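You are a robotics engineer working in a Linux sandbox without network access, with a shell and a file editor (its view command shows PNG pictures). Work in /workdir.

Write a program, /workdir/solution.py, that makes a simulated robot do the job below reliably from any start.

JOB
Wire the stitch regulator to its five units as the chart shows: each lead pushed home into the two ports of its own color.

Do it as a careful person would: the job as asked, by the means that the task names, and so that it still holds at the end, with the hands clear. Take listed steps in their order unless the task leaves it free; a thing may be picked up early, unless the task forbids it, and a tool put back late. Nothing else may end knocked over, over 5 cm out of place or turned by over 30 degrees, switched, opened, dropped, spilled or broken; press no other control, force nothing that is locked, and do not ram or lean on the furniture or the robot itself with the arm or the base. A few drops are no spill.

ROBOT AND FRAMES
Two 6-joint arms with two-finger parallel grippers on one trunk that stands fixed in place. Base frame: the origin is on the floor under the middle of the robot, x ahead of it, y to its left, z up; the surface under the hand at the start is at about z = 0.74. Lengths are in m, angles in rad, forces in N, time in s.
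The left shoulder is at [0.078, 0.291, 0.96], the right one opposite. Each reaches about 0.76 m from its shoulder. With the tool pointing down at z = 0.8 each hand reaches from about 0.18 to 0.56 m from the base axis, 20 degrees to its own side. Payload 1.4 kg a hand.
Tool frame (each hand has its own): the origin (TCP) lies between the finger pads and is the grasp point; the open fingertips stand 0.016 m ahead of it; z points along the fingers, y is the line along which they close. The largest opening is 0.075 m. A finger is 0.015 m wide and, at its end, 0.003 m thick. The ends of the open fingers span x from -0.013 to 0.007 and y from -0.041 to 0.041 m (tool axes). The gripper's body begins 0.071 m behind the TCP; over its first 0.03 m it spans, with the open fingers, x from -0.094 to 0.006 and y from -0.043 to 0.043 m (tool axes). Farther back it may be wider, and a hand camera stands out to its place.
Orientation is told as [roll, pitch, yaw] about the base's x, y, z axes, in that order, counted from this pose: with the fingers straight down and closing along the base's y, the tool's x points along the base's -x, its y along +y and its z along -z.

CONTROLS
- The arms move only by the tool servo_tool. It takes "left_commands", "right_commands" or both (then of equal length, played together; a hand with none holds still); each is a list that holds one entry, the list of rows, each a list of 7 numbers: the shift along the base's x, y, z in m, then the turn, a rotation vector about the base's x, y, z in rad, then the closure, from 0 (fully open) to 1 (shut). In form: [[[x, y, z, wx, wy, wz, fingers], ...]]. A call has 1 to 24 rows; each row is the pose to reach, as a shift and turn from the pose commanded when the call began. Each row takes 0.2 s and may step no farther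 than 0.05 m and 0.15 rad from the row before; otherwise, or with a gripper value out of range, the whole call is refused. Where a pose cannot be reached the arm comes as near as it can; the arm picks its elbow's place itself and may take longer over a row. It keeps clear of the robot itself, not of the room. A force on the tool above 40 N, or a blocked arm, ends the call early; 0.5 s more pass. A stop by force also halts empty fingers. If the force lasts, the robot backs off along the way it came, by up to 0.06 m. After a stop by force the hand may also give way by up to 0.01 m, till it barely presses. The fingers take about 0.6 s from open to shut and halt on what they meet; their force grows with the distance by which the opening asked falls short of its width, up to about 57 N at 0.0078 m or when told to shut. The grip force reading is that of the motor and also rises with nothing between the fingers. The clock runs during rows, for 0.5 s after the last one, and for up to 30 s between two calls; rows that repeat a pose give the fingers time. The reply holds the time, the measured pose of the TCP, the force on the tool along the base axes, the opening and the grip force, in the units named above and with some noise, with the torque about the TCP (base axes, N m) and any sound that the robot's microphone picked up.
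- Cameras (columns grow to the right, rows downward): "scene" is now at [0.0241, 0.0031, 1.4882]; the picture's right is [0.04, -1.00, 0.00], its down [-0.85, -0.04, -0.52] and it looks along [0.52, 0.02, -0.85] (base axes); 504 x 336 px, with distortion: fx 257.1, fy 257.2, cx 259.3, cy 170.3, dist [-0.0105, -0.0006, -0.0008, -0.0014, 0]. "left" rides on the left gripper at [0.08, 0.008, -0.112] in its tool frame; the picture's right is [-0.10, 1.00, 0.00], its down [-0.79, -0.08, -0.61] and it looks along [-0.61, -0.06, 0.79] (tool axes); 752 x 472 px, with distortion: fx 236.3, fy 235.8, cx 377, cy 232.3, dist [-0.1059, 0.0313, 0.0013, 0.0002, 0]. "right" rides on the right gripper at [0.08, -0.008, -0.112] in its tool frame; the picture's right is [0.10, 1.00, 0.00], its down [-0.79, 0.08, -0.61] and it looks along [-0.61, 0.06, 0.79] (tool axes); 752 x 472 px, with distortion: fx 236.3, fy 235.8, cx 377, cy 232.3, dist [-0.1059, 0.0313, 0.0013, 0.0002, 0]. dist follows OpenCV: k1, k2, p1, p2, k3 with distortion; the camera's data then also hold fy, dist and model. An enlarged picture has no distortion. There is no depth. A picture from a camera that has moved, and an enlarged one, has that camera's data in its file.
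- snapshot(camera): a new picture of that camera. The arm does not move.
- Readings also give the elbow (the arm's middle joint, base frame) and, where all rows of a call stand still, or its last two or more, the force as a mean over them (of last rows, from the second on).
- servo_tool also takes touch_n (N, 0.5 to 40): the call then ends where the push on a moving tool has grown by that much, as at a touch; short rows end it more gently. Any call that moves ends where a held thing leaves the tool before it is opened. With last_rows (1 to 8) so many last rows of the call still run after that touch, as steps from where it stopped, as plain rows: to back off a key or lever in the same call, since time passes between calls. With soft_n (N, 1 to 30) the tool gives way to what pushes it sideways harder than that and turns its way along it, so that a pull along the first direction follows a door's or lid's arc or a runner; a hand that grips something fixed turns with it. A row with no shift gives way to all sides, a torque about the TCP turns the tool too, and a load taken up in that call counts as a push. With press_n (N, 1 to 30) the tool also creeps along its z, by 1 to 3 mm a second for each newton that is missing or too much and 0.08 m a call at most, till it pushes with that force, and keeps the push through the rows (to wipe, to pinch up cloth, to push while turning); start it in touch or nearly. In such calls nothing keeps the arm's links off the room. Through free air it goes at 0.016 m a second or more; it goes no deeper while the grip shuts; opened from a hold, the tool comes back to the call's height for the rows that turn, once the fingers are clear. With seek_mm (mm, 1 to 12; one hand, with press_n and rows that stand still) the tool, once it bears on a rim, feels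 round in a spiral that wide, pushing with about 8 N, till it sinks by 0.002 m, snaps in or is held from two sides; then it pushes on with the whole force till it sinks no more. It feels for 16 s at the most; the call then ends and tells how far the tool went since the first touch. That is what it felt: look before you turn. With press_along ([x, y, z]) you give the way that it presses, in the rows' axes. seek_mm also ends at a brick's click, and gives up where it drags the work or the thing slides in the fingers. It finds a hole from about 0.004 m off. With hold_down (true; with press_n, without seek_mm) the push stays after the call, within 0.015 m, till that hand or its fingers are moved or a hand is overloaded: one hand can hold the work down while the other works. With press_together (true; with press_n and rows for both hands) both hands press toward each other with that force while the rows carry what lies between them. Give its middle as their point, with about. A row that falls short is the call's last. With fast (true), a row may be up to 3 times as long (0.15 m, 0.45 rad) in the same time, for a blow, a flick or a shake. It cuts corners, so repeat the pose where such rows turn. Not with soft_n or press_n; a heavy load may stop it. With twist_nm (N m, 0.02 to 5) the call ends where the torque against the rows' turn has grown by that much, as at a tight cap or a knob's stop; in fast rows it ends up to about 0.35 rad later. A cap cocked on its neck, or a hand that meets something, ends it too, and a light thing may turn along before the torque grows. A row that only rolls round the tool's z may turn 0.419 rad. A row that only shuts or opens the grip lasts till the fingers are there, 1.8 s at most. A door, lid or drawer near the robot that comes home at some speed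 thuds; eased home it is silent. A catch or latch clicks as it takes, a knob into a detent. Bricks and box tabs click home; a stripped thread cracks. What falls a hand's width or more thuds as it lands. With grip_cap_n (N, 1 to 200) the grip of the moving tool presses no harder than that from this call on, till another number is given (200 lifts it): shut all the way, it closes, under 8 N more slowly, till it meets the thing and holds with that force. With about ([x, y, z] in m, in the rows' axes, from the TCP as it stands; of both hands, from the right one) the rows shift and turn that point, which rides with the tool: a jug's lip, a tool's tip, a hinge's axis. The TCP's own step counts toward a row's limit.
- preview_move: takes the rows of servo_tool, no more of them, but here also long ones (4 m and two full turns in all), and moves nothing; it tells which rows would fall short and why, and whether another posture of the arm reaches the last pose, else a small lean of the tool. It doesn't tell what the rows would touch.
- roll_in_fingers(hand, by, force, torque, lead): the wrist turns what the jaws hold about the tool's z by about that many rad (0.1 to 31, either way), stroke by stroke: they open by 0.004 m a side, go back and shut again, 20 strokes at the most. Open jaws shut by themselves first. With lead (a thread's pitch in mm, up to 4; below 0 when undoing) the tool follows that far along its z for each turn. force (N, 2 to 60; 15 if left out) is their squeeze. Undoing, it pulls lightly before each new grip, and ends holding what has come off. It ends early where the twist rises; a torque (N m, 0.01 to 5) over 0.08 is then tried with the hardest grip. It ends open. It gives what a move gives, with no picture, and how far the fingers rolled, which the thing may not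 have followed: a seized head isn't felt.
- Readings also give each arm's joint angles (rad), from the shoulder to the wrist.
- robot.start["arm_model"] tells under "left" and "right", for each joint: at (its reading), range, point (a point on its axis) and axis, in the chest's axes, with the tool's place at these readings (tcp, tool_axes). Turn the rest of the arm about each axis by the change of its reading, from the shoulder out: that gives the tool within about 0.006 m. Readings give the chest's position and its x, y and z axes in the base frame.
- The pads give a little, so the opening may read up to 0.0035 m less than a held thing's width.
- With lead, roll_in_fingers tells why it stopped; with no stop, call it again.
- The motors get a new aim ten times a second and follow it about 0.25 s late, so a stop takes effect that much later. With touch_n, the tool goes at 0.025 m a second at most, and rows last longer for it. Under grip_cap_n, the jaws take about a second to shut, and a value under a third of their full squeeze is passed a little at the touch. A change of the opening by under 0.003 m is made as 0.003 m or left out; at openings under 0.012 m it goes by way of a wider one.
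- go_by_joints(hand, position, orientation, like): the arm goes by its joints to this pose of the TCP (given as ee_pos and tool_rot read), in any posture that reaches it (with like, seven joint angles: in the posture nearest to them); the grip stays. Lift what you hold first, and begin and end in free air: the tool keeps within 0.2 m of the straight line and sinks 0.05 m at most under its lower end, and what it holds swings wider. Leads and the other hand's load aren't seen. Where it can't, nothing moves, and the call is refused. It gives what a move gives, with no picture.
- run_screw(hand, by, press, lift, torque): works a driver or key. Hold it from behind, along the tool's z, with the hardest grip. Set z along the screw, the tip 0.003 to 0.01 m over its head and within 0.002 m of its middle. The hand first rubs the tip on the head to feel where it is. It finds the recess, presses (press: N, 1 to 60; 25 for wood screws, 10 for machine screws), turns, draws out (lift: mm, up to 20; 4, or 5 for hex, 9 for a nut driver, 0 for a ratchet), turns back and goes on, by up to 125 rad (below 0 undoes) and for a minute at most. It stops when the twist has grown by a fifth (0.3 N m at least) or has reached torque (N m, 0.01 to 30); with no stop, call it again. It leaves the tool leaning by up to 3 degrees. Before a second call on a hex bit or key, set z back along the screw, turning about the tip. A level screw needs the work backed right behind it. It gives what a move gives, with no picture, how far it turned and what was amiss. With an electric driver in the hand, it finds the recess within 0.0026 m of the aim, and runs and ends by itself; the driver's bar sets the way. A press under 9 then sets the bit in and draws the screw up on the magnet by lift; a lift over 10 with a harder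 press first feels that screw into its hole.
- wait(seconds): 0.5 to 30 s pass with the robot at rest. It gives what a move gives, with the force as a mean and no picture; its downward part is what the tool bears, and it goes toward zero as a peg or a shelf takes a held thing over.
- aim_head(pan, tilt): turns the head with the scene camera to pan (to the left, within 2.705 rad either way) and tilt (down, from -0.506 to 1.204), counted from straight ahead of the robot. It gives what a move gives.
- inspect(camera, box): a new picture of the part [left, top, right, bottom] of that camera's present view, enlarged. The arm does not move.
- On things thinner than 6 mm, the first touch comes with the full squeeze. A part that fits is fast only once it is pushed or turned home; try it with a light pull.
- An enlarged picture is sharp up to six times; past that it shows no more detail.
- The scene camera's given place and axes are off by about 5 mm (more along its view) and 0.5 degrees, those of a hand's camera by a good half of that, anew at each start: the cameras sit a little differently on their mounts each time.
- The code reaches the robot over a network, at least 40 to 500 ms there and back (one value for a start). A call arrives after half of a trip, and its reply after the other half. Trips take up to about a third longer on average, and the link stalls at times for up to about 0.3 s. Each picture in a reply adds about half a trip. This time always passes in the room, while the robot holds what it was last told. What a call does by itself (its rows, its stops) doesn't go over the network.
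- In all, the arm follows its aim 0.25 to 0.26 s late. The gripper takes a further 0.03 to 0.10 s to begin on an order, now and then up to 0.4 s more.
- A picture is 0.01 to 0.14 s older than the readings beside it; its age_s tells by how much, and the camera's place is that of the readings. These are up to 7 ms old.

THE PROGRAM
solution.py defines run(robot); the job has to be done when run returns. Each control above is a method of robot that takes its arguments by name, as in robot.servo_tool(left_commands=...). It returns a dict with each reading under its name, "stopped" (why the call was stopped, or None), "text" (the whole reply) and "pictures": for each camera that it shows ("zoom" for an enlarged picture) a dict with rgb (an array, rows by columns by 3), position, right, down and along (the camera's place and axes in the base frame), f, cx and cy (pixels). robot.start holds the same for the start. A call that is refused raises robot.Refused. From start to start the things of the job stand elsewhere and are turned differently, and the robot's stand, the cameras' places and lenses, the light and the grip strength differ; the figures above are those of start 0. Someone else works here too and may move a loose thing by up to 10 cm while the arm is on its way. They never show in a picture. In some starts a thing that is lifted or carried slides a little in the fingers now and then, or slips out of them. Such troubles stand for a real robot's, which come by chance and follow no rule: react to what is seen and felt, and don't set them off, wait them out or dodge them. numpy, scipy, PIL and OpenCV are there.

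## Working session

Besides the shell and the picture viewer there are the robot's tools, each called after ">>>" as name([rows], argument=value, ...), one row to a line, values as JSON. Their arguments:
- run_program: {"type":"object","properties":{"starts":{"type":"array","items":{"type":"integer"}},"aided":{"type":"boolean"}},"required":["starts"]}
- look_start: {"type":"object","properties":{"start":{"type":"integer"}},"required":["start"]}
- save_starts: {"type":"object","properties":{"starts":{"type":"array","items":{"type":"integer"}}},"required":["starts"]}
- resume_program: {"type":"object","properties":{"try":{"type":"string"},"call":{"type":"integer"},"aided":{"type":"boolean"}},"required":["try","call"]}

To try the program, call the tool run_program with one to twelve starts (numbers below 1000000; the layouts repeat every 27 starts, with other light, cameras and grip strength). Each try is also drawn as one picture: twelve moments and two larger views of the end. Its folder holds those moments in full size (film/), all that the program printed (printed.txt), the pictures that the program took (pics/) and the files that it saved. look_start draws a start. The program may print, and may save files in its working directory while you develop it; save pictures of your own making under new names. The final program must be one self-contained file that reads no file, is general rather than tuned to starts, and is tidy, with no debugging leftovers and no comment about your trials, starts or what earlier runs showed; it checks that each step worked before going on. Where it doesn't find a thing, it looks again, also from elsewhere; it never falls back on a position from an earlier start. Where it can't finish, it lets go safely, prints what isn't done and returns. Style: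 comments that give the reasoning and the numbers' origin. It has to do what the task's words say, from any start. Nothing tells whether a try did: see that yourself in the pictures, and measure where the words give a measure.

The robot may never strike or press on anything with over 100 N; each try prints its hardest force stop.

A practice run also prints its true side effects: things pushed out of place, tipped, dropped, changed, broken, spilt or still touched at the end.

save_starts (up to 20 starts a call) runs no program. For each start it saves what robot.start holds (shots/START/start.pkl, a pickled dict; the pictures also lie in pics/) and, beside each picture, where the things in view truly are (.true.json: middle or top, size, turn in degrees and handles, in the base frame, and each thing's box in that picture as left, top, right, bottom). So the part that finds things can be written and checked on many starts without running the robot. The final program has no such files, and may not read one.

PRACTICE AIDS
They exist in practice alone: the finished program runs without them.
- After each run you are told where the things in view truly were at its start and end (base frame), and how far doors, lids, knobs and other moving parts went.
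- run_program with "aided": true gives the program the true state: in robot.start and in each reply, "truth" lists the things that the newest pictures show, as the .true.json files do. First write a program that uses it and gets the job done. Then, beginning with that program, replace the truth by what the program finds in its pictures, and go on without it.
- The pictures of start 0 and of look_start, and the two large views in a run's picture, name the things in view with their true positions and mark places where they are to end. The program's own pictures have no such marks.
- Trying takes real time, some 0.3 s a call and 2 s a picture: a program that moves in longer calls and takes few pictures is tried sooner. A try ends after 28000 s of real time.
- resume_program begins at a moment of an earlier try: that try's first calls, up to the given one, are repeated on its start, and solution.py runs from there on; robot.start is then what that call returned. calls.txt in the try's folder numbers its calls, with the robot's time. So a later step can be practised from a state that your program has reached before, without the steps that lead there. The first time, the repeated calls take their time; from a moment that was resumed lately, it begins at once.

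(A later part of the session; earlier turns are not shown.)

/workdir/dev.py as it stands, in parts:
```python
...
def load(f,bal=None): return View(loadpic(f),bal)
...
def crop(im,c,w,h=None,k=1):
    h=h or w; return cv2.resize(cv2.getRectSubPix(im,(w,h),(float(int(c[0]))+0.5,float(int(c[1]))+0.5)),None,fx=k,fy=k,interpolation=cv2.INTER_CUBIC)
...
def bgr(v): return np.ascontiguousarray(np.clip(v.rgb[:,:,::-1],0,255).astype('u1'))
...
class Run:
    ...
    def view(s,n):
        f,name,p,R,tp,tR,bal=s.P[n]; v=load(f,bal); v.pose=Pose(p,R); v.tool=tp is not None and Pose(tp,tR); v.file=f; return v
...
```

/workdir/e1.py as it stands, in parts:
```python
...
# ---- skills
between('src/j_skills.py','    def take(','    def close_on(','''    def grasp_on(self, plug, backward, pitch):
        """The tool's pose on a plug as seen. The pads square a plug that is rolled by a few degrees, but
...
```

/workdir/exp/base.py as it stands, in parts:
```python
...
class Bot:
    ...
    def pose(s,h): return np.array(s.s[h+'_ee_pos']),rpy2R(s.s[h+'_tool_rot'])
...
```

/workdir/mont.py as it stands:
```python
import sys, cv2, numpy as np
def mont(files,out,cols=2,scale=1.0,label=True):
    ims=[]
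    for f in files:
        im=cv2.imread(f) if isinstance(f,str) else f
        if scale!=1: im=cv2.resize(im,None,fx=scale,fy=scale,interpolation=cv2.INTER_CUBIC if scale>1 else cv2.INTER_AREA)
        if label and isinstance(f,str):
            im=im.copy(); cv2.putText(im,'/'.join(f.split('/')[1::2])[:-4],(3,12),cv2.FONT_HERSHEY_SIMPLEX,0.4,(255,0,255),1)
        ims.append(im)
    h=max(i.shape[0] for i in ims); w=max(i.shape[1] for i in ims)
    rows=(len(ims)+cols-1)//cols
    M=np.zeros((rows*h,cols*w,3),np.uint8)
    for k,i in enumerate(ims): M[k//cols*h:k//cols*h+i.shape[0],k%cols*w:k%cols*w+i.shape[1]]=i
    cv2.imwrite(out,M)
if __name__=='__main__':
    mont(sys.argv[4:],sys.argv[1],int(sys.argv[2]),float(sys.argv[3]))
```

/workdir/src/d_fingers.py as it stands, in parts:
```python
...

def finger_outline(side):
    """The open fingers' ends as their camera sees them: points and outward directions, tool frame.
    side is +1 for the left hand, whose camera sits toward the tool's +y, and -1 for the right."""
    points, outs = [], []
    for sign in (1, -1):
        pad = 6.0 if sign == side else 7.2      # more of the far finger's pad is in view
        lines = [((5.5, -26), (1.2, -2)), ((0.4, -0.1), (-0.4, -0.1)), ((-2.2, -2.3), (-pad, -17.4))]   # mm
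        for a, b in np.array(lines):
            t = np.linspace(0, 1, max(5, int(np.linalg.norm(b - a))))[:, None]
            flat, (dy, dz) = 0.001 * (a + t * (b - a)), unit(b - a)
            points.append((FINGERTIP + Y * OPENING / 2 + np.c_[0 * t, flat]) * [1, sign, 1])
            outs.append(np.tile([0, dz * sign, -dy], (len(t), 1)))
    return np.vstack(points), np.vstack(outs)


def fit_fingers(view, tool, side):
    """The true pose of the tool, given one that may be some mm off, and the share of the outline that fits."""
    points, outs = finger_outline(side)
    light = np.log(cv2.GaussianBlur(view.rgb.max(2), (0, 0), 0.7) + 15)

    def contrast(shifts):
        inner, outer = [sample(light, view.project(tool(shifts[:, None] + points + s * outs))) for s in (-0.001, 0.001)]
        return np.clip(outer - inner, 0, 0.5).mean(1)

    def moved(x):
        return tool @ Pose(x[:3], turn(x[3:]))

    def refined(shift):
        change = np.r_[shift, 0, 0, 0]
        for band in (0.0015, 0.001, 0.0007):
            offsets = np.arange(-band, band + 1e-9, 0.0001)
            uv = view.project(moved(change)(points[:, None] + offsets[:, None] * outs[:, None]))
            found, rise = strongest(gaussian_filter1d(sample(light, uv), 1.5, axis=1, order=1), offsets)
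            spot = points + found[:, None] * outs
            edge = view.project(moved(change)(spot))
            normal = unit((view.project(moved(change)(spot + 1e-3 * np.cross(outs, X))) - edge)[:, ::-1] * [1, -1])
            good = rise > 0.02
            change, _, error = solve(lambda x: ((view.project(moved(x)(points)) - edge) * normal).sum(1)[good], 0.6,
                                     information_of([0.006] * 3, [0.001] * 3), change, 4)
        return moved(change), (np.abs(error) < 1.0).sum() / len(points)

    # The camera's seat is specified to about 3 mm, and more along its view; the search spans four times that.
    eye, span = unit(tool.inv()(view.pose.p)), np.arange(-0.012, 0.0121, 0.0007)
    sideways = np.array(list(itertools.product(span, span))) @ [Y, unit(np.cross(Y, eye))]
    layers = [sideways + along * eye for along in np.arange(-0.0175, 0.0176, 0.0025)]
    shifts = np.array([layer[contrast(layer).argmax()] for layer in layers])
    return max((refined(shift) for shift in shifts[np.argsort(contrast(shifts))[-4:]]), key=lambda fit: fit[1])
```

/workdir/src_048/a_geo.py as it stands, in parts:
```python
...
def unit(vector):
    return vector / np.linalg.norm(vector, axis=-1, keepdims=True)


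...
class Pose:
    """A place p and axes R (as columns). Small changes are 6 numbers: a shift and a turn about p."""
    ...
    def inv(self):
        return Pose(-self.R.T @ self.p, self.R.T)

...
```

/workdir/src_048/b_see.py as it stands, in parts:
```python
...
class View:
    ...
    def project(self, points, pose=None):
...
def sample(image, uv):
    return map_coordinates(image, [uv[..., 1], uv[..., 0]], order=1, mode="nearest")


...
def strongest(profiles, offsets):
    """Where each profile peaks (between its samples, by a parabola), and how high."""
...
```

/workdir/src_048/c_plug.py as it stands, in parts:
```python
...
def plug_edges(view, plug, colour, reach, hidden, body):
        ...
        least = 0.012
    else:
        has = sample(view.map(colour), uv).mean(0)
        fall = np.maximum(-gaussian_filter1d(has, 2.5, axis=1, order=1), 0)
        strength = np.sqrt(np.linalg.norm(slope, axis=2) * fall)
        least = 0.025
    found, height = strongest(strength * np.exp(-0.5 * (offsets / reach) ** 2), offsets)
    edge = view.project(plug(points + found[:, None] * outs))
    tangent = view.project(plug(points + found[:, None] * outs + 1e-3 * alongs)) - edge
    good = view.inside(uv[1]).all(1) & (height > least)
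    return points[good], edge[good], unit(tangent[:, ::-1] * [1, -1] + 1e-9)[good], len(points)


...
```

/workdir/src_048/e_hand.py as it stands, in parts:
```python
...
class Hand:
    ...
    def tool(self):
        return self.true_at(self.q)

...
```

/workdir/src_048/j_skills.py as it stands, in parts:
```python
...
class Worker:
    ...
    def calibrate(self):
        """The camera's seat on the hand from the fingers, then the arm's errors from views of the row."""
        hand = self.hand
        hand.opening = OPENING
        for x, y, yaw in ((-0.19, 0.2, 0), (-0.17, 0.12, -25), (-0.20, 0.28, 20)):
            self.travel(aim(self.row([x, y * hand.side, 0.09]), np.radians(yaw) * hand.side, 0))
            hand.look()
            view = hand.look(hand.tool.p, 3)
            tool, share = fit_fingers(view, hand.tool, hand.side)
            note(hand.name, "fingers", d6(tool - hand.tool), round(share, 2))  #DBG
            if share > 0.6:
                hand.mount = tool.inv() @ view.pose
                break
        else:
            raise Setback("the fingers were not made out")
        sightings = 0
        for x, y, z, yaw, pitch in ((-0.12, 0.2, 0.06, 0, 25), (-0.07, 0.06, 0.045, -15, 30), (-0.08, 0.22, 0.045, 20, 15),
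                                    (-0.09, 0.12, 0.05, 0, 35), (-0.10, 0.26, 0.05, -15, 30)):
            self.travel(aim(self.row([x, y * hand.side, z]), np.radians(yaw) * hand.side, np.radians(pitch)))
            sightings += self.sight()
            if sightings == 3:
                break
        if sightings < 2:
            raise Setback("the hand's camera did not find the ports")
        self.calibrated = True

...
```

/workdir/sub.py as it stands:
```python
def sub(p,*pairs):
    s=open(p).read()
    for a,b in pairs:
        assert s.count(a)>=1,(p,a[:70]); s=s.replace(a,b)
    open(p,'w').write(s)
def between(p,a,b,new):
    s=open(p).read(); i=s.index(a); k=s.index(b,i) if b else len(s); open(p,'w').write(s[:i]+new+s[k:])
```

```bash
cd /workdir && cat > ed.py <<'EOF'
from sub import *
between('src/d_fingers.py','def finger_outline','def fit_fingers','''def finger_outline(eye):
    """The open fingers' ends as seen from eye, tool frame: points, outward directions and the outline's
    directions. The lines, in mm, are a finger's outer edge, its end and the front edge of its pad."""
    lines = 0.001 * np.array([[(5.3, 44.5, -11.2), (5.3, 40.2, 12.8)], [(5.3, 39.8, 14.6), (5.3, 38.9, 14.6)],
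                              [(4.8, 36.7, 12.3), (-5.0, 36.7, 12.1)]])
    points, outs, alongs = [], [], []
    for sign, ((a, b), count) in itertools.product((1, -1), zip(lines, (20, 8, 14))):
        points.append(np.linspace(a, b, count) * [1, sign, 1])
        alongs.append(np.tile(unit(b - a) * [1, sign, 1], (count, 1)))
        outs.append(sign * unit(np.cross(points[-1] - eye, alongs[-1])))
    return np.vstack(points), np.vstack(outs), np.vstack(alongs)


''')
sub('src/d_fingers.py',('def fit_fingers(view, tool, side):','def fit_fingers(view, tool):'),
('    points, outs = finger_outline(side)\n','    eye = tool.inv()(view.pose.p)\n    points, outs, alongs = finger_outline(eye)\n'),
('1e-3 * np.cross(outs, X)','1e-3 * alongs'),
('''    eye, span = unit(tool.inv()(view.pose.p)), np.arange(-0.012, 0.0121, 0.0007)
''','''    span = np.arange(-0.012, 0.0121, 0.0007)
'''),('along * eye for','along * unit(eye) for'))
sub('src/j_skills.py',('fit_fingers(view, hand.tool, hand.side)','fit_fingers(view, hand.tool)'))
EOF
python3 ed.py; cat > an57.py <<'EOF'
from dev import *
D=pickle.load(open('fing.pkl','rb')); S=[]
for a,b,c,(f,bal,p,R,tp,tR),s,o in D:
    if a=='048_start115' and b>16 and c=='left': continue
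    v=load(f,bal); v.pose=Pose(p,R); tool=Pose(tp,tR); side=1 if c=='left' else -1
    fit,share=fit_fingers(v,tool); d=(fit-tool)[:3]*1e3
    if share<0.75 or np.abs(d-o).max()>1.0: print(a,b,c,s,o,'->',round(share,2),d.round(1))
    points,outs,_=finger_outline(tool.inv()(v.pose.p))
    light=np.log(cv2.GaussianBlur(v.rgb.max(2),(0,0),0.7)+15)
    offsets=np.arange(-0.001,0.001+1e-9,0.0001)
    uv=v.project(fit(points[:,None]+offsets[:,None]*outs[:,None]))
    found,rise=strongest(gaussian_filter1d(sample(light,uv),1.5,axis=1,order=1),offsets)
    S.append((side,d-o,share,rise,found))
print('mean change',np.mean([s[1] for s in S],0),np.std([s[1] for s in S],0),'share',np.percentile([s[2] for s in S],[0,10,50]))
for side in (1,-1):
    F=np.array([np.where(s[3]>0.03,s[4],np.nan) for s in S if s[0]==side])
    print(side,(np.nanmedian(F,0)*1e3).round(2).reshape(2,-1)[:,::2]); print((np.nanmedian(np.abs(F-np.nanmedian(F,0)),0)*1e3).round(2).reshape(2,-1)[:,::2])
EOF
python3 an57.py
```

```text
033_start31 13 left 0.5 [-4.2 -3.  -3.2] -> 0.94 [-5.9 -1.8  1.7]
033_start31 74 right 0.74 [-5.5 -0.5  1.8] -> 0.85 [-5.7 -0.6  3. ]
035_start55 38 left 0.69 [-0.4 -1.2 -0.2] -> 0.68 [-1.  -1.   2.3]
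035_start61 137 right 0.6 [-5.7  4.3  3.2] -> 0.99 [-6.1  4.2  4.9]
035_start67 13 left 0.66 [-5.3 -0.5  4.2] -> 0.76 [-5.9 -0.3  6.8]
044_start85 72 right 0.66 [-6.   2.6  1.5] -> 0.8 [-6.4  2.5  3.5]
048_start109 10 left 0.66 [ 0.  -0.1  0.7] -> 0.74 [-0.5  0.2  2.5]
048_start115 10 left 0.4 [-3.7  0.1  3.7] -> 0.96 [-6.8  2.  10.3]
048_start115 13 left 0.45 [-0.6  4.7  2.8] -> 0.95 [-5.2  4.7 10.3]
048_start115 16 left 0.42 [-3.8  2.9  2.7] -> 0.98 [-7.  -0.3 10.3]
048_start115 21 right 0.72 [ 0.7  1.7 -5.4] -> 0.82 [ 0.4  1.6 -3.9]
mean change [-0.1418  0.005   0.377 ] [0.6113 0.3728 1.2997] share [0.6786 0.8631 0.9881]
1 [[-0.01 -0.02 -0.02 -0.02 -0.01 -0.01 -0.01 -0.01 -0.01 -0.02 -0.14 -0.02  0.02  0.03 -0.03 -0.02 -0.01 -0.    0.    0.   -0.08]
 [ 0.04  0.01  0.02  0.02  0.03  0.04  0.05  0.06  0.07  0.08 -0.13 -0.07 -0.03 -0.05  0.08  0.08  0.1   0.1   0.11  0.12  0.02]]
[[0.03 0.03 0.02 0.02 0.02 0.02 0.01 0.01 0.02 0.02 0.03 0.03 0.04 0.04 0.02 0.02 0.02 0.03 0.02 0.02 0.02]
 [0.03 0.02 0.01 0.01 0.01 0.01 0.01 0.02 0.02 0.03 0.03 0.03 0.04 0.04 0.05 0.05 0.04 0.05 0.04 0.05 0.04]]
-1 [[ 0.04  0.    0.02  0.02  0.03  0.03  0.04  0.04  0.06  0.06 -0.14 -0.08 -0.06 -0.08  0.04  0.06  0.07  0.07  0.08  0.09  0.  ]
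 [ 0.   -0.01 -0.01 -0.01 -0.01 -0.   -0.    0.   -0.    0.   -0.13 -0.02  0.02  0.05 -0.05  0.01  0.01  0.01  0.    0.   -0.08]]
[[0.03 0.02 0.02 0.01 0.02 0.01 0.02 0.02 0.02 0.02 0.03 0.03 0.04 0.04 0.03 0.03 0.03 0.03 0.03 0.02 0.03]
 [0.04 0.03 0.02 0.02 0.02 0.02 0.02 0.02 0.02 0.03 0.05 0.04 0.04 0.04 0.29 0.03 0.03 0.03 0.03 0.02 0.03]]
```

```bash
cd /workdir && cat > an56.py <<'EOF'
from dev import *
D=pickle.load(open('fing.pkl','rb')); ims=[]
for a,b,c,(f,bal,p,R,tp,tR),s,o in D:
    if (a,b) not in (('048_start109',10),('035_start55',38),('035_start67',13),('048_start115',21)): continue
    v=load(f,bal); v.pose=Pose(p,R); tool=Pose(tp,tR); side=1 if c=='left' else -1
    fit,share=fit_fingers(v,tool)
    pts,_,_=finger_outline(tool.inv()(v.pose.p)); k=3
    im=cv2.resize(np.clip(bgr(v).astype('f4')*1.3,0,255).astype('u1'),None,fx=k,fy=k,interpolation=cv2.INTER_CUBIC)
    for T,col in ((fit,(0,255,0)),):
        for u in v.project(T(pts)): cv2.circle(im,tuple(int(round(x)) for x in (u+0.5)*k-0.5),1,col,-1)
    h=len(pts)//2
    ims.append(np.hstack([crop(im,(v.project(fit(q)).mean(0))*k,400,300) for q in (pts[h+3:],pts[:h-3])])); print(a,b,share)
cv2.imwrite('o.png',np.vstack(ims))
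EOF
python3 an56.py
```

```text
035_start55 38 0.6785714285714286
035_start67 13 0.7619047619047619
048_start109 10 0.7380952380952381
048_start115 21 0.8214285714285714
```

View /workdir/o.png

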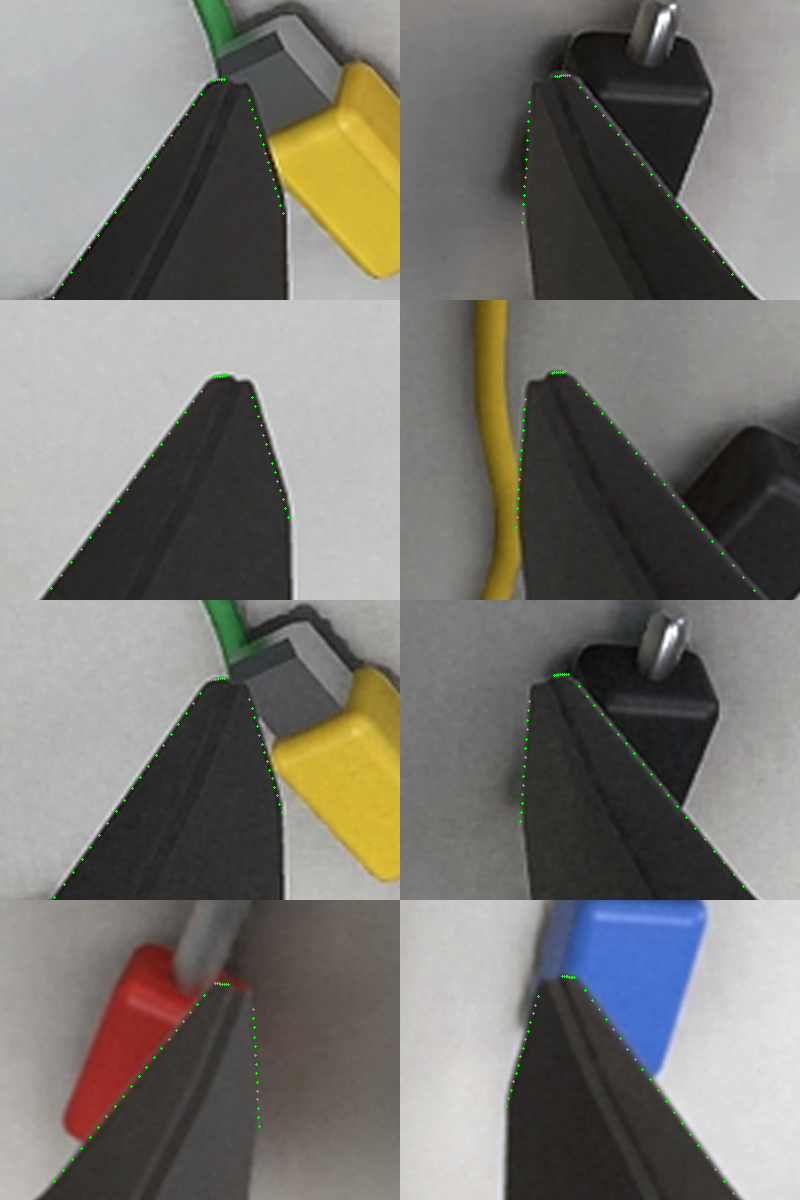

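```bash
cd /workdir && for s in 93 94 108 109 110 111 112 113 114 115 116 117; do echo "== $s"; grep -B6 "SETBACK no free way\|SETBACK out of reach" runs/048_start$s/notes.txt | grep -v "LAYOUT\|SEATED" | cut -c1-190; done | head -150; cat runs/048_start*/notes.txt | grep SETBACK | cut -d' ' -f3- | cut -c1-50 | sort | uniq -c
```

```text
== 93
== 94
== 108
== 109
96 STEP 3.8 left blue (-170,-191 223) A 25 -> (-80,-270 315) 
100   see blue [-172.8 -195.5  -31.6] [   1.3   -1.3 -136.6] 1.0 err [-2. -4.  3.] -1
102   see blue [-173.  -195.5  -31.7] [   0.9   -1.4 -136.6] 0.99 err [-2. -5.  3.] -1
104   see blue [-173.5 -195.8  -32. ] [   0.7   -2.  -136.5] 1.0 err [-2. -5.  3.] -0
104   grasp miss [ 0.3 -0.9  2.2] [ 0.1 -0.7  1. ]
105   width 0.017 held [-4.1  0.  17.7] [180.  -23.1 180. ] seen [-4.1  1.  17.7] [-179.1  -23.1  179.7]
108 SETBACK out of reach
--
268   see black [-82.5 274.4 -34.5] [ -0.4  -0.1 168.6] 0.93 err [ 2. -0.  1.] -0
268   grasp miss [2.5 0.4 0.5] [0.  0.9 2. ]
269   width 0.017 held [-1.8  0.  13.6] [180.   14.9   0. ] seen [-1.8  0.4 13.6] [179.5  14.9   0.2]
277 STEP 3.9 right yellow (-79,127 201) B 42 -> (-91,55 270) 
278 SETBACK no free way
== 110
328   straight [ 9.6  0.5 -1.3] [0.1 0.1 0.1] [-0.1 -1.4 -2.3]  true [22.  1.  0.] -89.0 90
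330   push 24 [10.9 -0.4 -0.1] [ 0.2 -0.3  0. ] [-3.4 -0.1  2. ]  true [22.  1.  0.] -89.0 90
333   released true [22.  1.  0.] -90.0 90
337 STEP 4.0 left red (-144,-229 178) B 25 -> (-186,-124 90) 
338 SETBACK no free way
--
448   push 27 [17.8  2.2  1.9] [ 0.7 -1.4  0.4] [-10.4   0.1   9.8]  true [37.  1. -1.] -90.0 92
449   straight [16.6  3.5 -0.1] [0.5 1.9 0.6] [-1.6  0.8 -0.6]  true [37.  1.  0.] -90.0 91
451   push 27 [27.6  0.4  2.8] [ 0.6 -0.  -0. ] [ 1.8  1.1 -4.8] snap true [49.  1.  0.] -90.0 90
452   straight [27.4  1.7  0.2] [0.5 0.7 0.2] [2.8 0.2 1.9]  true [49.  1. -1.] -90.0 93
454   push 24 [26.4 -0.1  1. ] [ 0.5  0.4 -0.1] [-6.1  0.8  4.8]  true [49.  1. -1.] -90.0 93
458   hold [ 4.3  0.2 -5.3] [ 0.6  7.5 -0. ] 0.9 0.0168
458 SETBACK no free way
== 111
253   straight [12.8  0.6 -0.7] [-0.1 -0.1  0.1] [-3.9  0.8  0. ]  true [18.  1.  0.] -89.0 89
255   push 24 [13.5 -0.3  0.3] [ 0.3 -0.2 -0.4] [-5.5  1.3  0.3]  true [18.  1.  0.] -90.0 89
258   released true [18.  1.  0.] -90.0 90
262 STEP 3.6 left blue (-153,-133 192) B 42 -> (-177,-9 105) 
263 SETBACK no free way
== 112
396   straight [ 9.6  0.2 -0.8] [ 0.3 -0.3 -0.3] [-1.9  0.6 -1.9]  true [21. -8.  0.] -90.0 91
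398   push 24 [ 9.9 -0.5  0.3] [ 0.2 -0.3 -0.3] [-5.8 -1.9 -0.7]  true [21. -8.  0.] -90.0 91
401   released true [21. -8.  0.] -90.0 91
405 STEP 3.7 left red (-190,-263 175) B 35 -> (-185,-141 90) 
406 SETBACK no free way
== 113
== 114
== 115
== 116
310   push 19 [13.5 -0.1  0.2] [-0.3 -0.3 -0.2] [-6.7  3.2 -1.5] snap true [15. -0.  0.] -90.0 90
312   push 24 [13.5 -0.1  0.2] [-0.2 -0.2 -0.2] [-5.8  3.2 -1.2]  true [16. -0.  0.] -90.0 90
315   released true [16. -0.  0.] -90.0 90
319 STEP 3.7 left blue (-211,-134 212) B 15 -> (-154,5 90) 
320 SETBACK no free way
== 117
21 right fingers [-0.3  1.1 -4.2] [ 0.  -0.   0.1] 0.75
23   sight [ 0  6  8  1 14 16 16  8 16 16] [-2.2  5.9  3. ] [ 2.3 -3.4 -1.3]
25   sight [ 0  0 13  3  8 16 16 12 16  2] [ 1.6 -1.4  1.4] [-0.3  0.4 -0.1]
27   sight [ 0  0  0  0  7 16 16 16 13  6] [-0.4  2.3  0.7] [ 0.2 -0.1  0.3]
31 STEP 3.6 left red (-95,-264 159) B 42 -> (-116,-155 75) 
32 SETBACK no free way
      7 no free way
      1 out of reach
      1 the fingers did not get round the plug
      6 the fingers do not hold the plug alone
      6 the fingers were not made out
      2 the plug did not go in
      1 the plug lies otherwise than planned
```

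```bash
cd /workdir && awk '$1>=405 && $1<=470' runs/048_start110/notes.txt | grep -v "LAYOUT" | cut -c1-170; echo; awk '$1>=215 && $1<=284' runs/048_start114/notes.txt | grep -v "LAYOUT" | cut -c1-170
```

```text
406   see red [-165.8 -220.   -34.5] [  0.8  -1.4 -63.9] 1.0 err [-13.   8.   0.] 0
408   see red [-165.6 -219.8  -33.8] [  0.4  -0.6 -64. ] 1.0 err [-12.   8.   1.] 0
408   grasp miss [ 0.9 -1.2 -1.1] [0.4 0.2 1.8]
409   width 0.0171 held [-4.8  0.  16.2] [180.  -34.4 180. ] seen [-4.8  1.2 16.2] [-179.8  -34.4  179.7]
411   hold [0.4 0.3 0.4] [-0.   0.1 -0.1] 1.0 0.0171
415   slid? [-0.   0.2 -0.1] [ 0.  0. -0.] 1.0 0.0171
418   plate [ 5.4 -6.4  3.7] [ 0.1 -1.3  0.2] [-5.1  0.   0. ]  true [19. -9.  5.] -91.0 91
420   at 4 [-4.9 -1.5 -0.8] [-0.1  0.1 -0.3] [-2.   0.1  0.2]  true [14. -3. -2.] -91.0 92
421   in [ 0.2 -0.1 -3. ] [-0.1  0.5 -0.1] [-4.3  0.3  0.3]  true [19. -2. -4.] -91.0 91
422   feel red [ 0.9 -0.1 -2.2] [-0.1  0.4 -0. ] [-1.8  0.9 -0.1]  true [19. -2. -4.] -91.0 91
424   feel 0 [-1.  -2.1 -9.7] [-0.3  2.7  0.1] [-4.4 -0.8  0.9]  true [ 19.  -3. -10.] -91.0 89
426   at 4 [-4.   1.1  0. ] [-0.  -0.1  0.3] [-1.5  0.3  0.2]  true [16. -1. -2.] -91.0 92
427   in [ 0.4  0.5 -0.4] [ 0.4  0.3 -0.1] [-4.9  0.8  1.1]  true [20.  1. -2.] -91.0 91
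428   feel red [4.4 1.4 1.9] [ 0.4 -0.8  0. ] [-0.1 -0.2 -1.4]  true [24.  1. -1.] -91.0 92
430   feel 0 [9.  1.8 0.7] [0.3 0.6 0.1] [-7.8 -0.1  4.5]  true [29.  1. -1.] -91.0 91
431   straight [9.  1.8 1.1] [0.4 0.  0.1] [0.6 0.1 1.1]  true [29.  1. -1.] -91.0 92
433   push 19 [14.3  1.6  1.2] [ 0.4 -0.3  0.2] [-3.3  0.4  0.8]  true [35.  1. -1.] -90.0 92
434   straight [14.1  0.8  0.1] [0.2 0.2 0.1] [0.4 0.6 4.1]  true [35.  1. -1.] -90.0 93
436   push 24 [13.8  1.4  0.4] [0.4 0.4 0.1] [-6.5  1.   0.3]  true [35.  1. -1.] -90.0 92
437   straight [13.   2.4 -0.1] [0.4 0.3 0.3] [-1.4  0.5  6.1]  true [35.  1. -1.] -90.0 93
439   push 24 [14.8  1.9  0.1] [0.7 0.4 0.3] [-9.8  0.7  8.2]  true [35.  1. -1.] -90.0 92
440   straight [14.1  3.3  0.1] [ 0.5 -0.2  0.5] [-2.6  0.9  9.1]  true [35.  1. -1.] -90.0 93
442   push 24 [15.   1.9  0.5] [ 0.6 -0.3  0.4] [-7.9 -0.2  6.7]  true [35.  1. -1.] -90.0 93
443   straight [14.2  3.1 -0.5] [0.4 1.  0.5] [-2.9 -0.1 -0.1]  true [35.  1. -1.] -90.0 92
445   push 24 [17.4  2.2  0.2] [0.5 0.7 0.3] [-6.1 -0.4  3.5]  true [37.  1. -1.] -90.0 92
446   straight [16.5  3.3  1.3] [ 0.4 -1.5  0.3] [ 1.  -0.1  7.7]  true [37.  1. -1.] -90.0 92
448   push 27 [17.8  2.2  1.9] [ 0.7 -1.4  0.4] [-10.4   0.1   9.8]  true [37.  1. -1.] -90.0 92
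449   straight [16.6  3.5 -0.1] [0.5 1.9 0.6] [-1.6  0.8 -0.6]  true [37.  1.  0.] -90.0 91
451   push 27 [27.6  0.4  2.8] [ 0.6 -0.  -0. ] [ 1.8  1.1 -4.8] snap true [49.  1.  0.] -90.0 90
452   straight [27.4  1.7  0.2] [0.5 0.7 0.2] [2.8 0.2 1.9]  true [49.  1. -1.] -90.0 93
454   push 24 [26.4 -0.1  1. ] [ 0.5  0.4 -0.1] [-6.1  0.8  4.8]  true [49.  1. -1.] -90.0 93
458   hold [ 4.3  0.2 -5.3] [ 0.6  7.5 -0. ] 0.9 0.0168
458 SETBACK no free way
465 SEATED 0:-1.6/0.9 1:0.3/0.6 3:-1.3/0.7 4:0.8/0.7 6:-0.3/0.7 7:-0.5/0.7 8:0.1/0.8
465 STEP 2.1 right red (-166,-220 296) A 35 ->  9
468   see red [-168.5 -221.7  -35. ] [  0.3  -1.1 -60. ] 0.99 err [-12.   6.  -1.] 0
470   see red [-167.6 -221.2  -34.8] [  0.6  -1.6 -59.8] 1.0 err [-11.   6.  -1.] 0

215   feel 0 [4.5 0.3 0.1] [-0.1 -0.3  0.2] [-1.4 -0.6 -1.8]  true [8. 6. 0.] -91.0 90
217   push 19 [9.4 0.5 0.1] [-0.  -0.4  0.2] [-2.5  0.6 -0.3]  true [13.  6.  0.] -90.0 90
219   push 24 [13.6  0.5  0.1] [ 0.  -0.4  0.3] [-5.6  1.8  2.7] snap true [18.  6.  0.] -90.0 90
221   push 24 [13.6  0.5  0.1] [ 0.  -0.3  0.4] [-7.9  0.7  4. ]  true [18.  6.  0.] -90.0 90
224   released true [18.  6.  0.] -90.0 90
228 SEATED 0:-1.2/1.1 1:0.5/0.6 3:-0.9/0.9 4:0.8/0.7
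228 STEP 3.7 right green (-113,-64 142) B 15 -> (-186,-197 240) 
231   see green [-113.3  -63.2  -34.3] [  0.3  -0.3 141.8] 0.95 err [-2. -5.  1.] -0
233   see green [-112.8  -63.4  -34.3] [  0.7  -0.2 141.7] 0.99 err [-1. -5.  1.] -0
235   see green [-111.4  -65.1  -34.6] [  1.7   0.1 142. ] 0.96 err [ 0. -7.  0.] 0
235   grasp miss [ 1.8 -2.4  3.2] [0.9 1.9 0.8]
236   width 0.0168 held [-0.5 -0.  16. ] [180.   14.6   0. ] seen [-0.5 -2.5 16. ] [-177.9   14.6   -0.4]
244 SEATED 0:-1.2/1.0 1:0.6/0.6 3:-1.0/0.8 4:0.7/0.7
244 STEP 3.6 right blue (-60,-123 156) A -25 -> (-120,-68 117) 6
248   see blue [ -62.2 -121.6  -35.8] [ -0.8  -0.4 155.7] 1.0 err [-4. -3. -1.] 1
250   see blue [ -62.3 -121.5  -35.3] [ -0.8  -0.4 155.5] 1.0 err [-4. -3. -0.] 1
252   see blue [ -62.4 -121.6  -34.9] [ -0.6  -0.3 155.5] 1.0 err [-5. -3.  0.] 1
252   grasp miss [ 1.4 -0.2  0.3] [-0.1 -0.9  1.4]
253   width 0.0171 held [-3.8  0.  14. ] [180.   25.2 180. ] seen [-3.8  0.1 14. ] [ 179.3   25.2 -179.9]
257   grasp miss [ 0.1  1.1 -0.6] [ 3.7  1.2 -0.5]
258   width 0.0171 held [-5.1 -0.  17.2] [180.  -35.2 180. ] seen [-5.1 -1.1 17.2] [179.9 -35.2 179.8]
260   hold [-9.5  0.4  1.8] [-0.1 -2.6 -0.4] 0.84 0.0171
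264   grasp miss [ 1.4  1.1 -1.3] [1.4 2.3 2.4]
265   width 0.0171 held [-4.5 -0.  15.8] [180.  -35.1 180. ] seen [-4.5 -1.1 15.8] [ 179.9  -35.1 -179.8]
267   hold [-7.3  0.2  1.2] [-1.  -1.7 -0.2] 0.79 0.0171
269   hold [-8.4  0.   1.6] [-0.2 -0.7  0. ] 0.99 0.0171
273   grasp miss [ 2.1 -0.2 -0.2] [ 0.9  2.3 -0.5]
274   width 0.0171 held [-3.2  0.  16.3] [180.  -35.4 180. ] seen [-3.2  0.2 16.3] [-180.   -35.4 -179.6]
276   hold [-9.4  0.4  3. ] [ 0.3 -2.1 -0.2] 1.0 0.0171
280   grasp miss [ 2.6 -0.2 -0.2] [ 2.1  1.9 -0.7]
281   width 0.0171 held [-2.8  0.  16. ] [180.  -35.4 180. ] seen [-2.8  0.1 16. ] [ 179.9  -35.4 -179.6]
283   hold [-11.1   0.2   2.4] [-1.3  0.7  0. ] 0.97 0.0171
283 SETBACK the plug did not go in
```

```bash
cd /workdir && cat > an59.py <<'EOF'
import glob,re,numpy as np,os
out=[]
for f in sorted(glob.glob('runs/04[48]_start*/notes.txt')):
    L=[l for l in open(f).read().split('\n') if l]
    for i,l in enumerate(L):
        if ' grasp miss' in l and ' see ' not in L[i-1] and i+2<len(L) and ' width ' in L[i+1] and ' hold ' in L[i+2]:
            m=re.search(r'hold \[(.*?)\]',L[i+2]); x=float(m.group(1).split()[0]); out.append(x)
            if abs(x)>4: print(f.split('/')[1],L[i+2][:70],'|',L[i+3][:50])
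out=np.array(out); print(len(out),np.percentile(out,[0,5,25,50,75,95,100]))
EOF
python3 an59.py; awk '$1>=235 && $1<=278' runs/048_start116/notes.txt | grep -v "LAYOUT" | cut -c1-170
```

```text
044_start81 66   hold [4.2 0.5 1. ] [ 0.5 -0.9  0. ] 1.0 0.0173 | 70   slid? [-0.  -0.3  0. ] [ 0.  0. -0.] 1.0 0.01
044_start81 246   hold [-10.4   0.3   0.9] [-0.1 -0.2 -0.1] 1.0 0.0171 | 250   grasp miss [-0.4  0.3 -0.8] [ 1.8  0.3 -1.4]
044_start81 253   hold [-9.2  0.   1.7] [-1.1  1.4 -0. ] 1.0 0.0173 | 257   grasp miss [ 2.4  2.8 -1.6] [-0.3 -0.1  0.1]
044_start81 432   hold [-9.2  0.1  1.4] [ 0.5 -0.7 -0.2] 1.0 0.0171 | 436   grasp miss [ 0.6 -2.5 -1.4] [-0.2 -0.5  0.9]
044_start81 439   hold [-9.9 -0.3  2.3] [-1.1 -0.5  0.3] 1.0 0.0173 | 443   grasp miss [ 0.7 -0.1  1. ] [-2.6 -0.1  1.3]
044_start81 446   hold [-8.6  0.1  1.1] [ 0.5 -1.2 -0.1] 1.0 0.0169 | 450   grasp miss [ 0.3 -1.5 -1.2] [-1.  -0.7  0.5]
044_start81 453   hold [-6.4  0.   1.3] [ 0.3 -0.2  0. ] 1.0 0.0169 | 459   plate [0.2 6.9 0.4] [-0.1 -0.2  0.3] [-3.4 -
044_start82 238   hold [-7.3  0.2  0.8] [-1.  -1.1 -0.1] 1.0 0.0172 | 242   slid? [-0.2  0.2  0.1] [-0. -0. -0.] 1.0 0.0
044_start82 450   hold [-12.   -0.8  -0.4] [-1.  -1.1  0.1] 0.95 0.017 | 454   grasp miss [-0.2 -0.8  1.4] [-1.5  1.1  0.3]
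044_start82 457   hold [-14.7  -0.4   0.3] [-0.4 -0.6  0.1] 0.95 0.0168 | 461   grasp miss [0.4 0.2 1. ] [-2.4  0.5  0.3]
235   hold [-0.  0. -0.] [-0.  0. -0.] 0.1 0.0172
241   plate [-5.4  6.3 -2. ] [ 0.2  0.9 -0.5] [-2.3 -0.6  0.4]  true [4. 6. 7.] 88.0 69
243   at 4 [-5.1  1.1  0.7] [0.  0.  0.3] [-2.8  2.5 -0.4]  true [-0.  1. 13.] 89.0 67
244   in [-0.7 -0.2 -1. ] [-0.2  0.7 -0.2] [-4.3  2.1  0.9]  true [ 4. -0. 12.] 88.0 67
246   feel 0 [ 1.   0.5 -0.3] [-0.3  0.5  0. ] [-0.4 -2.3  0.3]  true [ 5. -0. 12.] 88.0 67
248   at 4 [-4.6  0.4  1.1] [ 0.  -0.1  0.2] [-3.3  2.1  0.4]  true [-0. -0. 14.] 89.0 68
249   in [-0.7 -1.8 -1.1] [ 0.   0.6 -0.4] [-4.7  2.8  1. ]  true [ 4. -2. 12.] 88.0 67
251   feel 0 [ 0.7 -1.3 -0.3] [ 0.1  0.3 -0.5] [-0.3 -1.1  2.2]  true [ 4. -1. 12.] 88.0 67
253   at 4 [-4.8 -0.7  0. ] [-0.2  0.   0.1] [-3.   2.6  0.1]  true [-0. -1. 13.] 89.0 67
254   in [-0.6 -2.6 -0.1] [ 0.1  0.5 -0.3] [-5.   3.4  0.5]  true [ 4. -2. 13.] 88.0 67
256   feel 0 [ 1.1  0.2 -0.5] [ 0.3  0.1 -0. ] [-1.9  0.  -0.9]  true [ 5. -0. 11.] 89.0 67
258   at 4 [-5.  -1.6 -1. ] [-0.2  0.  -0.3] [-2.8  1.5  0.6]  true [-0. -1. 12.] 89.0 67
259   in [-0.4 -2.2 -2.3] [-0.2  0.3 -0.4] [-5.1  2.3  0.5]  true [ 4. -2. 10.] 89.0 67
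261   feel 0 [ 1.7  1.2 -1.3] [ 0.2 -0.1  0.2] [ 0.1 -1.6 -0.5]  true [ 5.  1. 10.] 89.0 67
263   at 4 [-5.  -0.3 -1.2] [-0.2 -0.1 -0. ] [-4.7  2.5 -1.9]  true [-0. -0. 11.] 89.0 67
264   in [-0.5 -2.  -0.2] [-0.2  0.3 -0.5] [-4.6  2.2 -0.5]  true [ 4. -1. 13.] 89.0 67
266   feel 0 [ 0.7 -1.2  0.8] [-0.3  0.1 -0.6] [ 0.2 -1.6  0.9]  true [ 4. -1. 13.] 88.0 67
268   at 4 [-2.2 -1.1  2.8] [-0.3 -0.5  0.4] [-3.8  2.6  0.5]  true [ 3. -1. 15.] 90.0 68
269   in [-1.  -2.4 -0.6] [ 0.2  0.5 -0.2] [-5.3  2.9 -0.7]  true [ 4. -2. 13.] 89.0 67
271   feel 0 [ 0.7 -1.5 -0.3] [ 0.3  0.2 -0.4] [-1.1 -2.1  0.1]  true [ 4. -1. 12.] 89.0 67
275   hold [-0.  0.  0.] [ 0. -0. -0.] 0.1 0.0168
277   hold [-0.  0. -0.] [-0.  0.  0.] 0.1 0.0168
277 SETBACK the plug did not go inTraceback (most recent call last):
  File "/workdir/an59.py", line 7, in <module>
    m=re.search(r'hold \[(.*?)\]',L[i+2]); x=float(m.group(1).split()[0]); out.append(x)
                                                   ^^^^^^^
AttributeError: 'NoneType' object has no attribute 'group'
```

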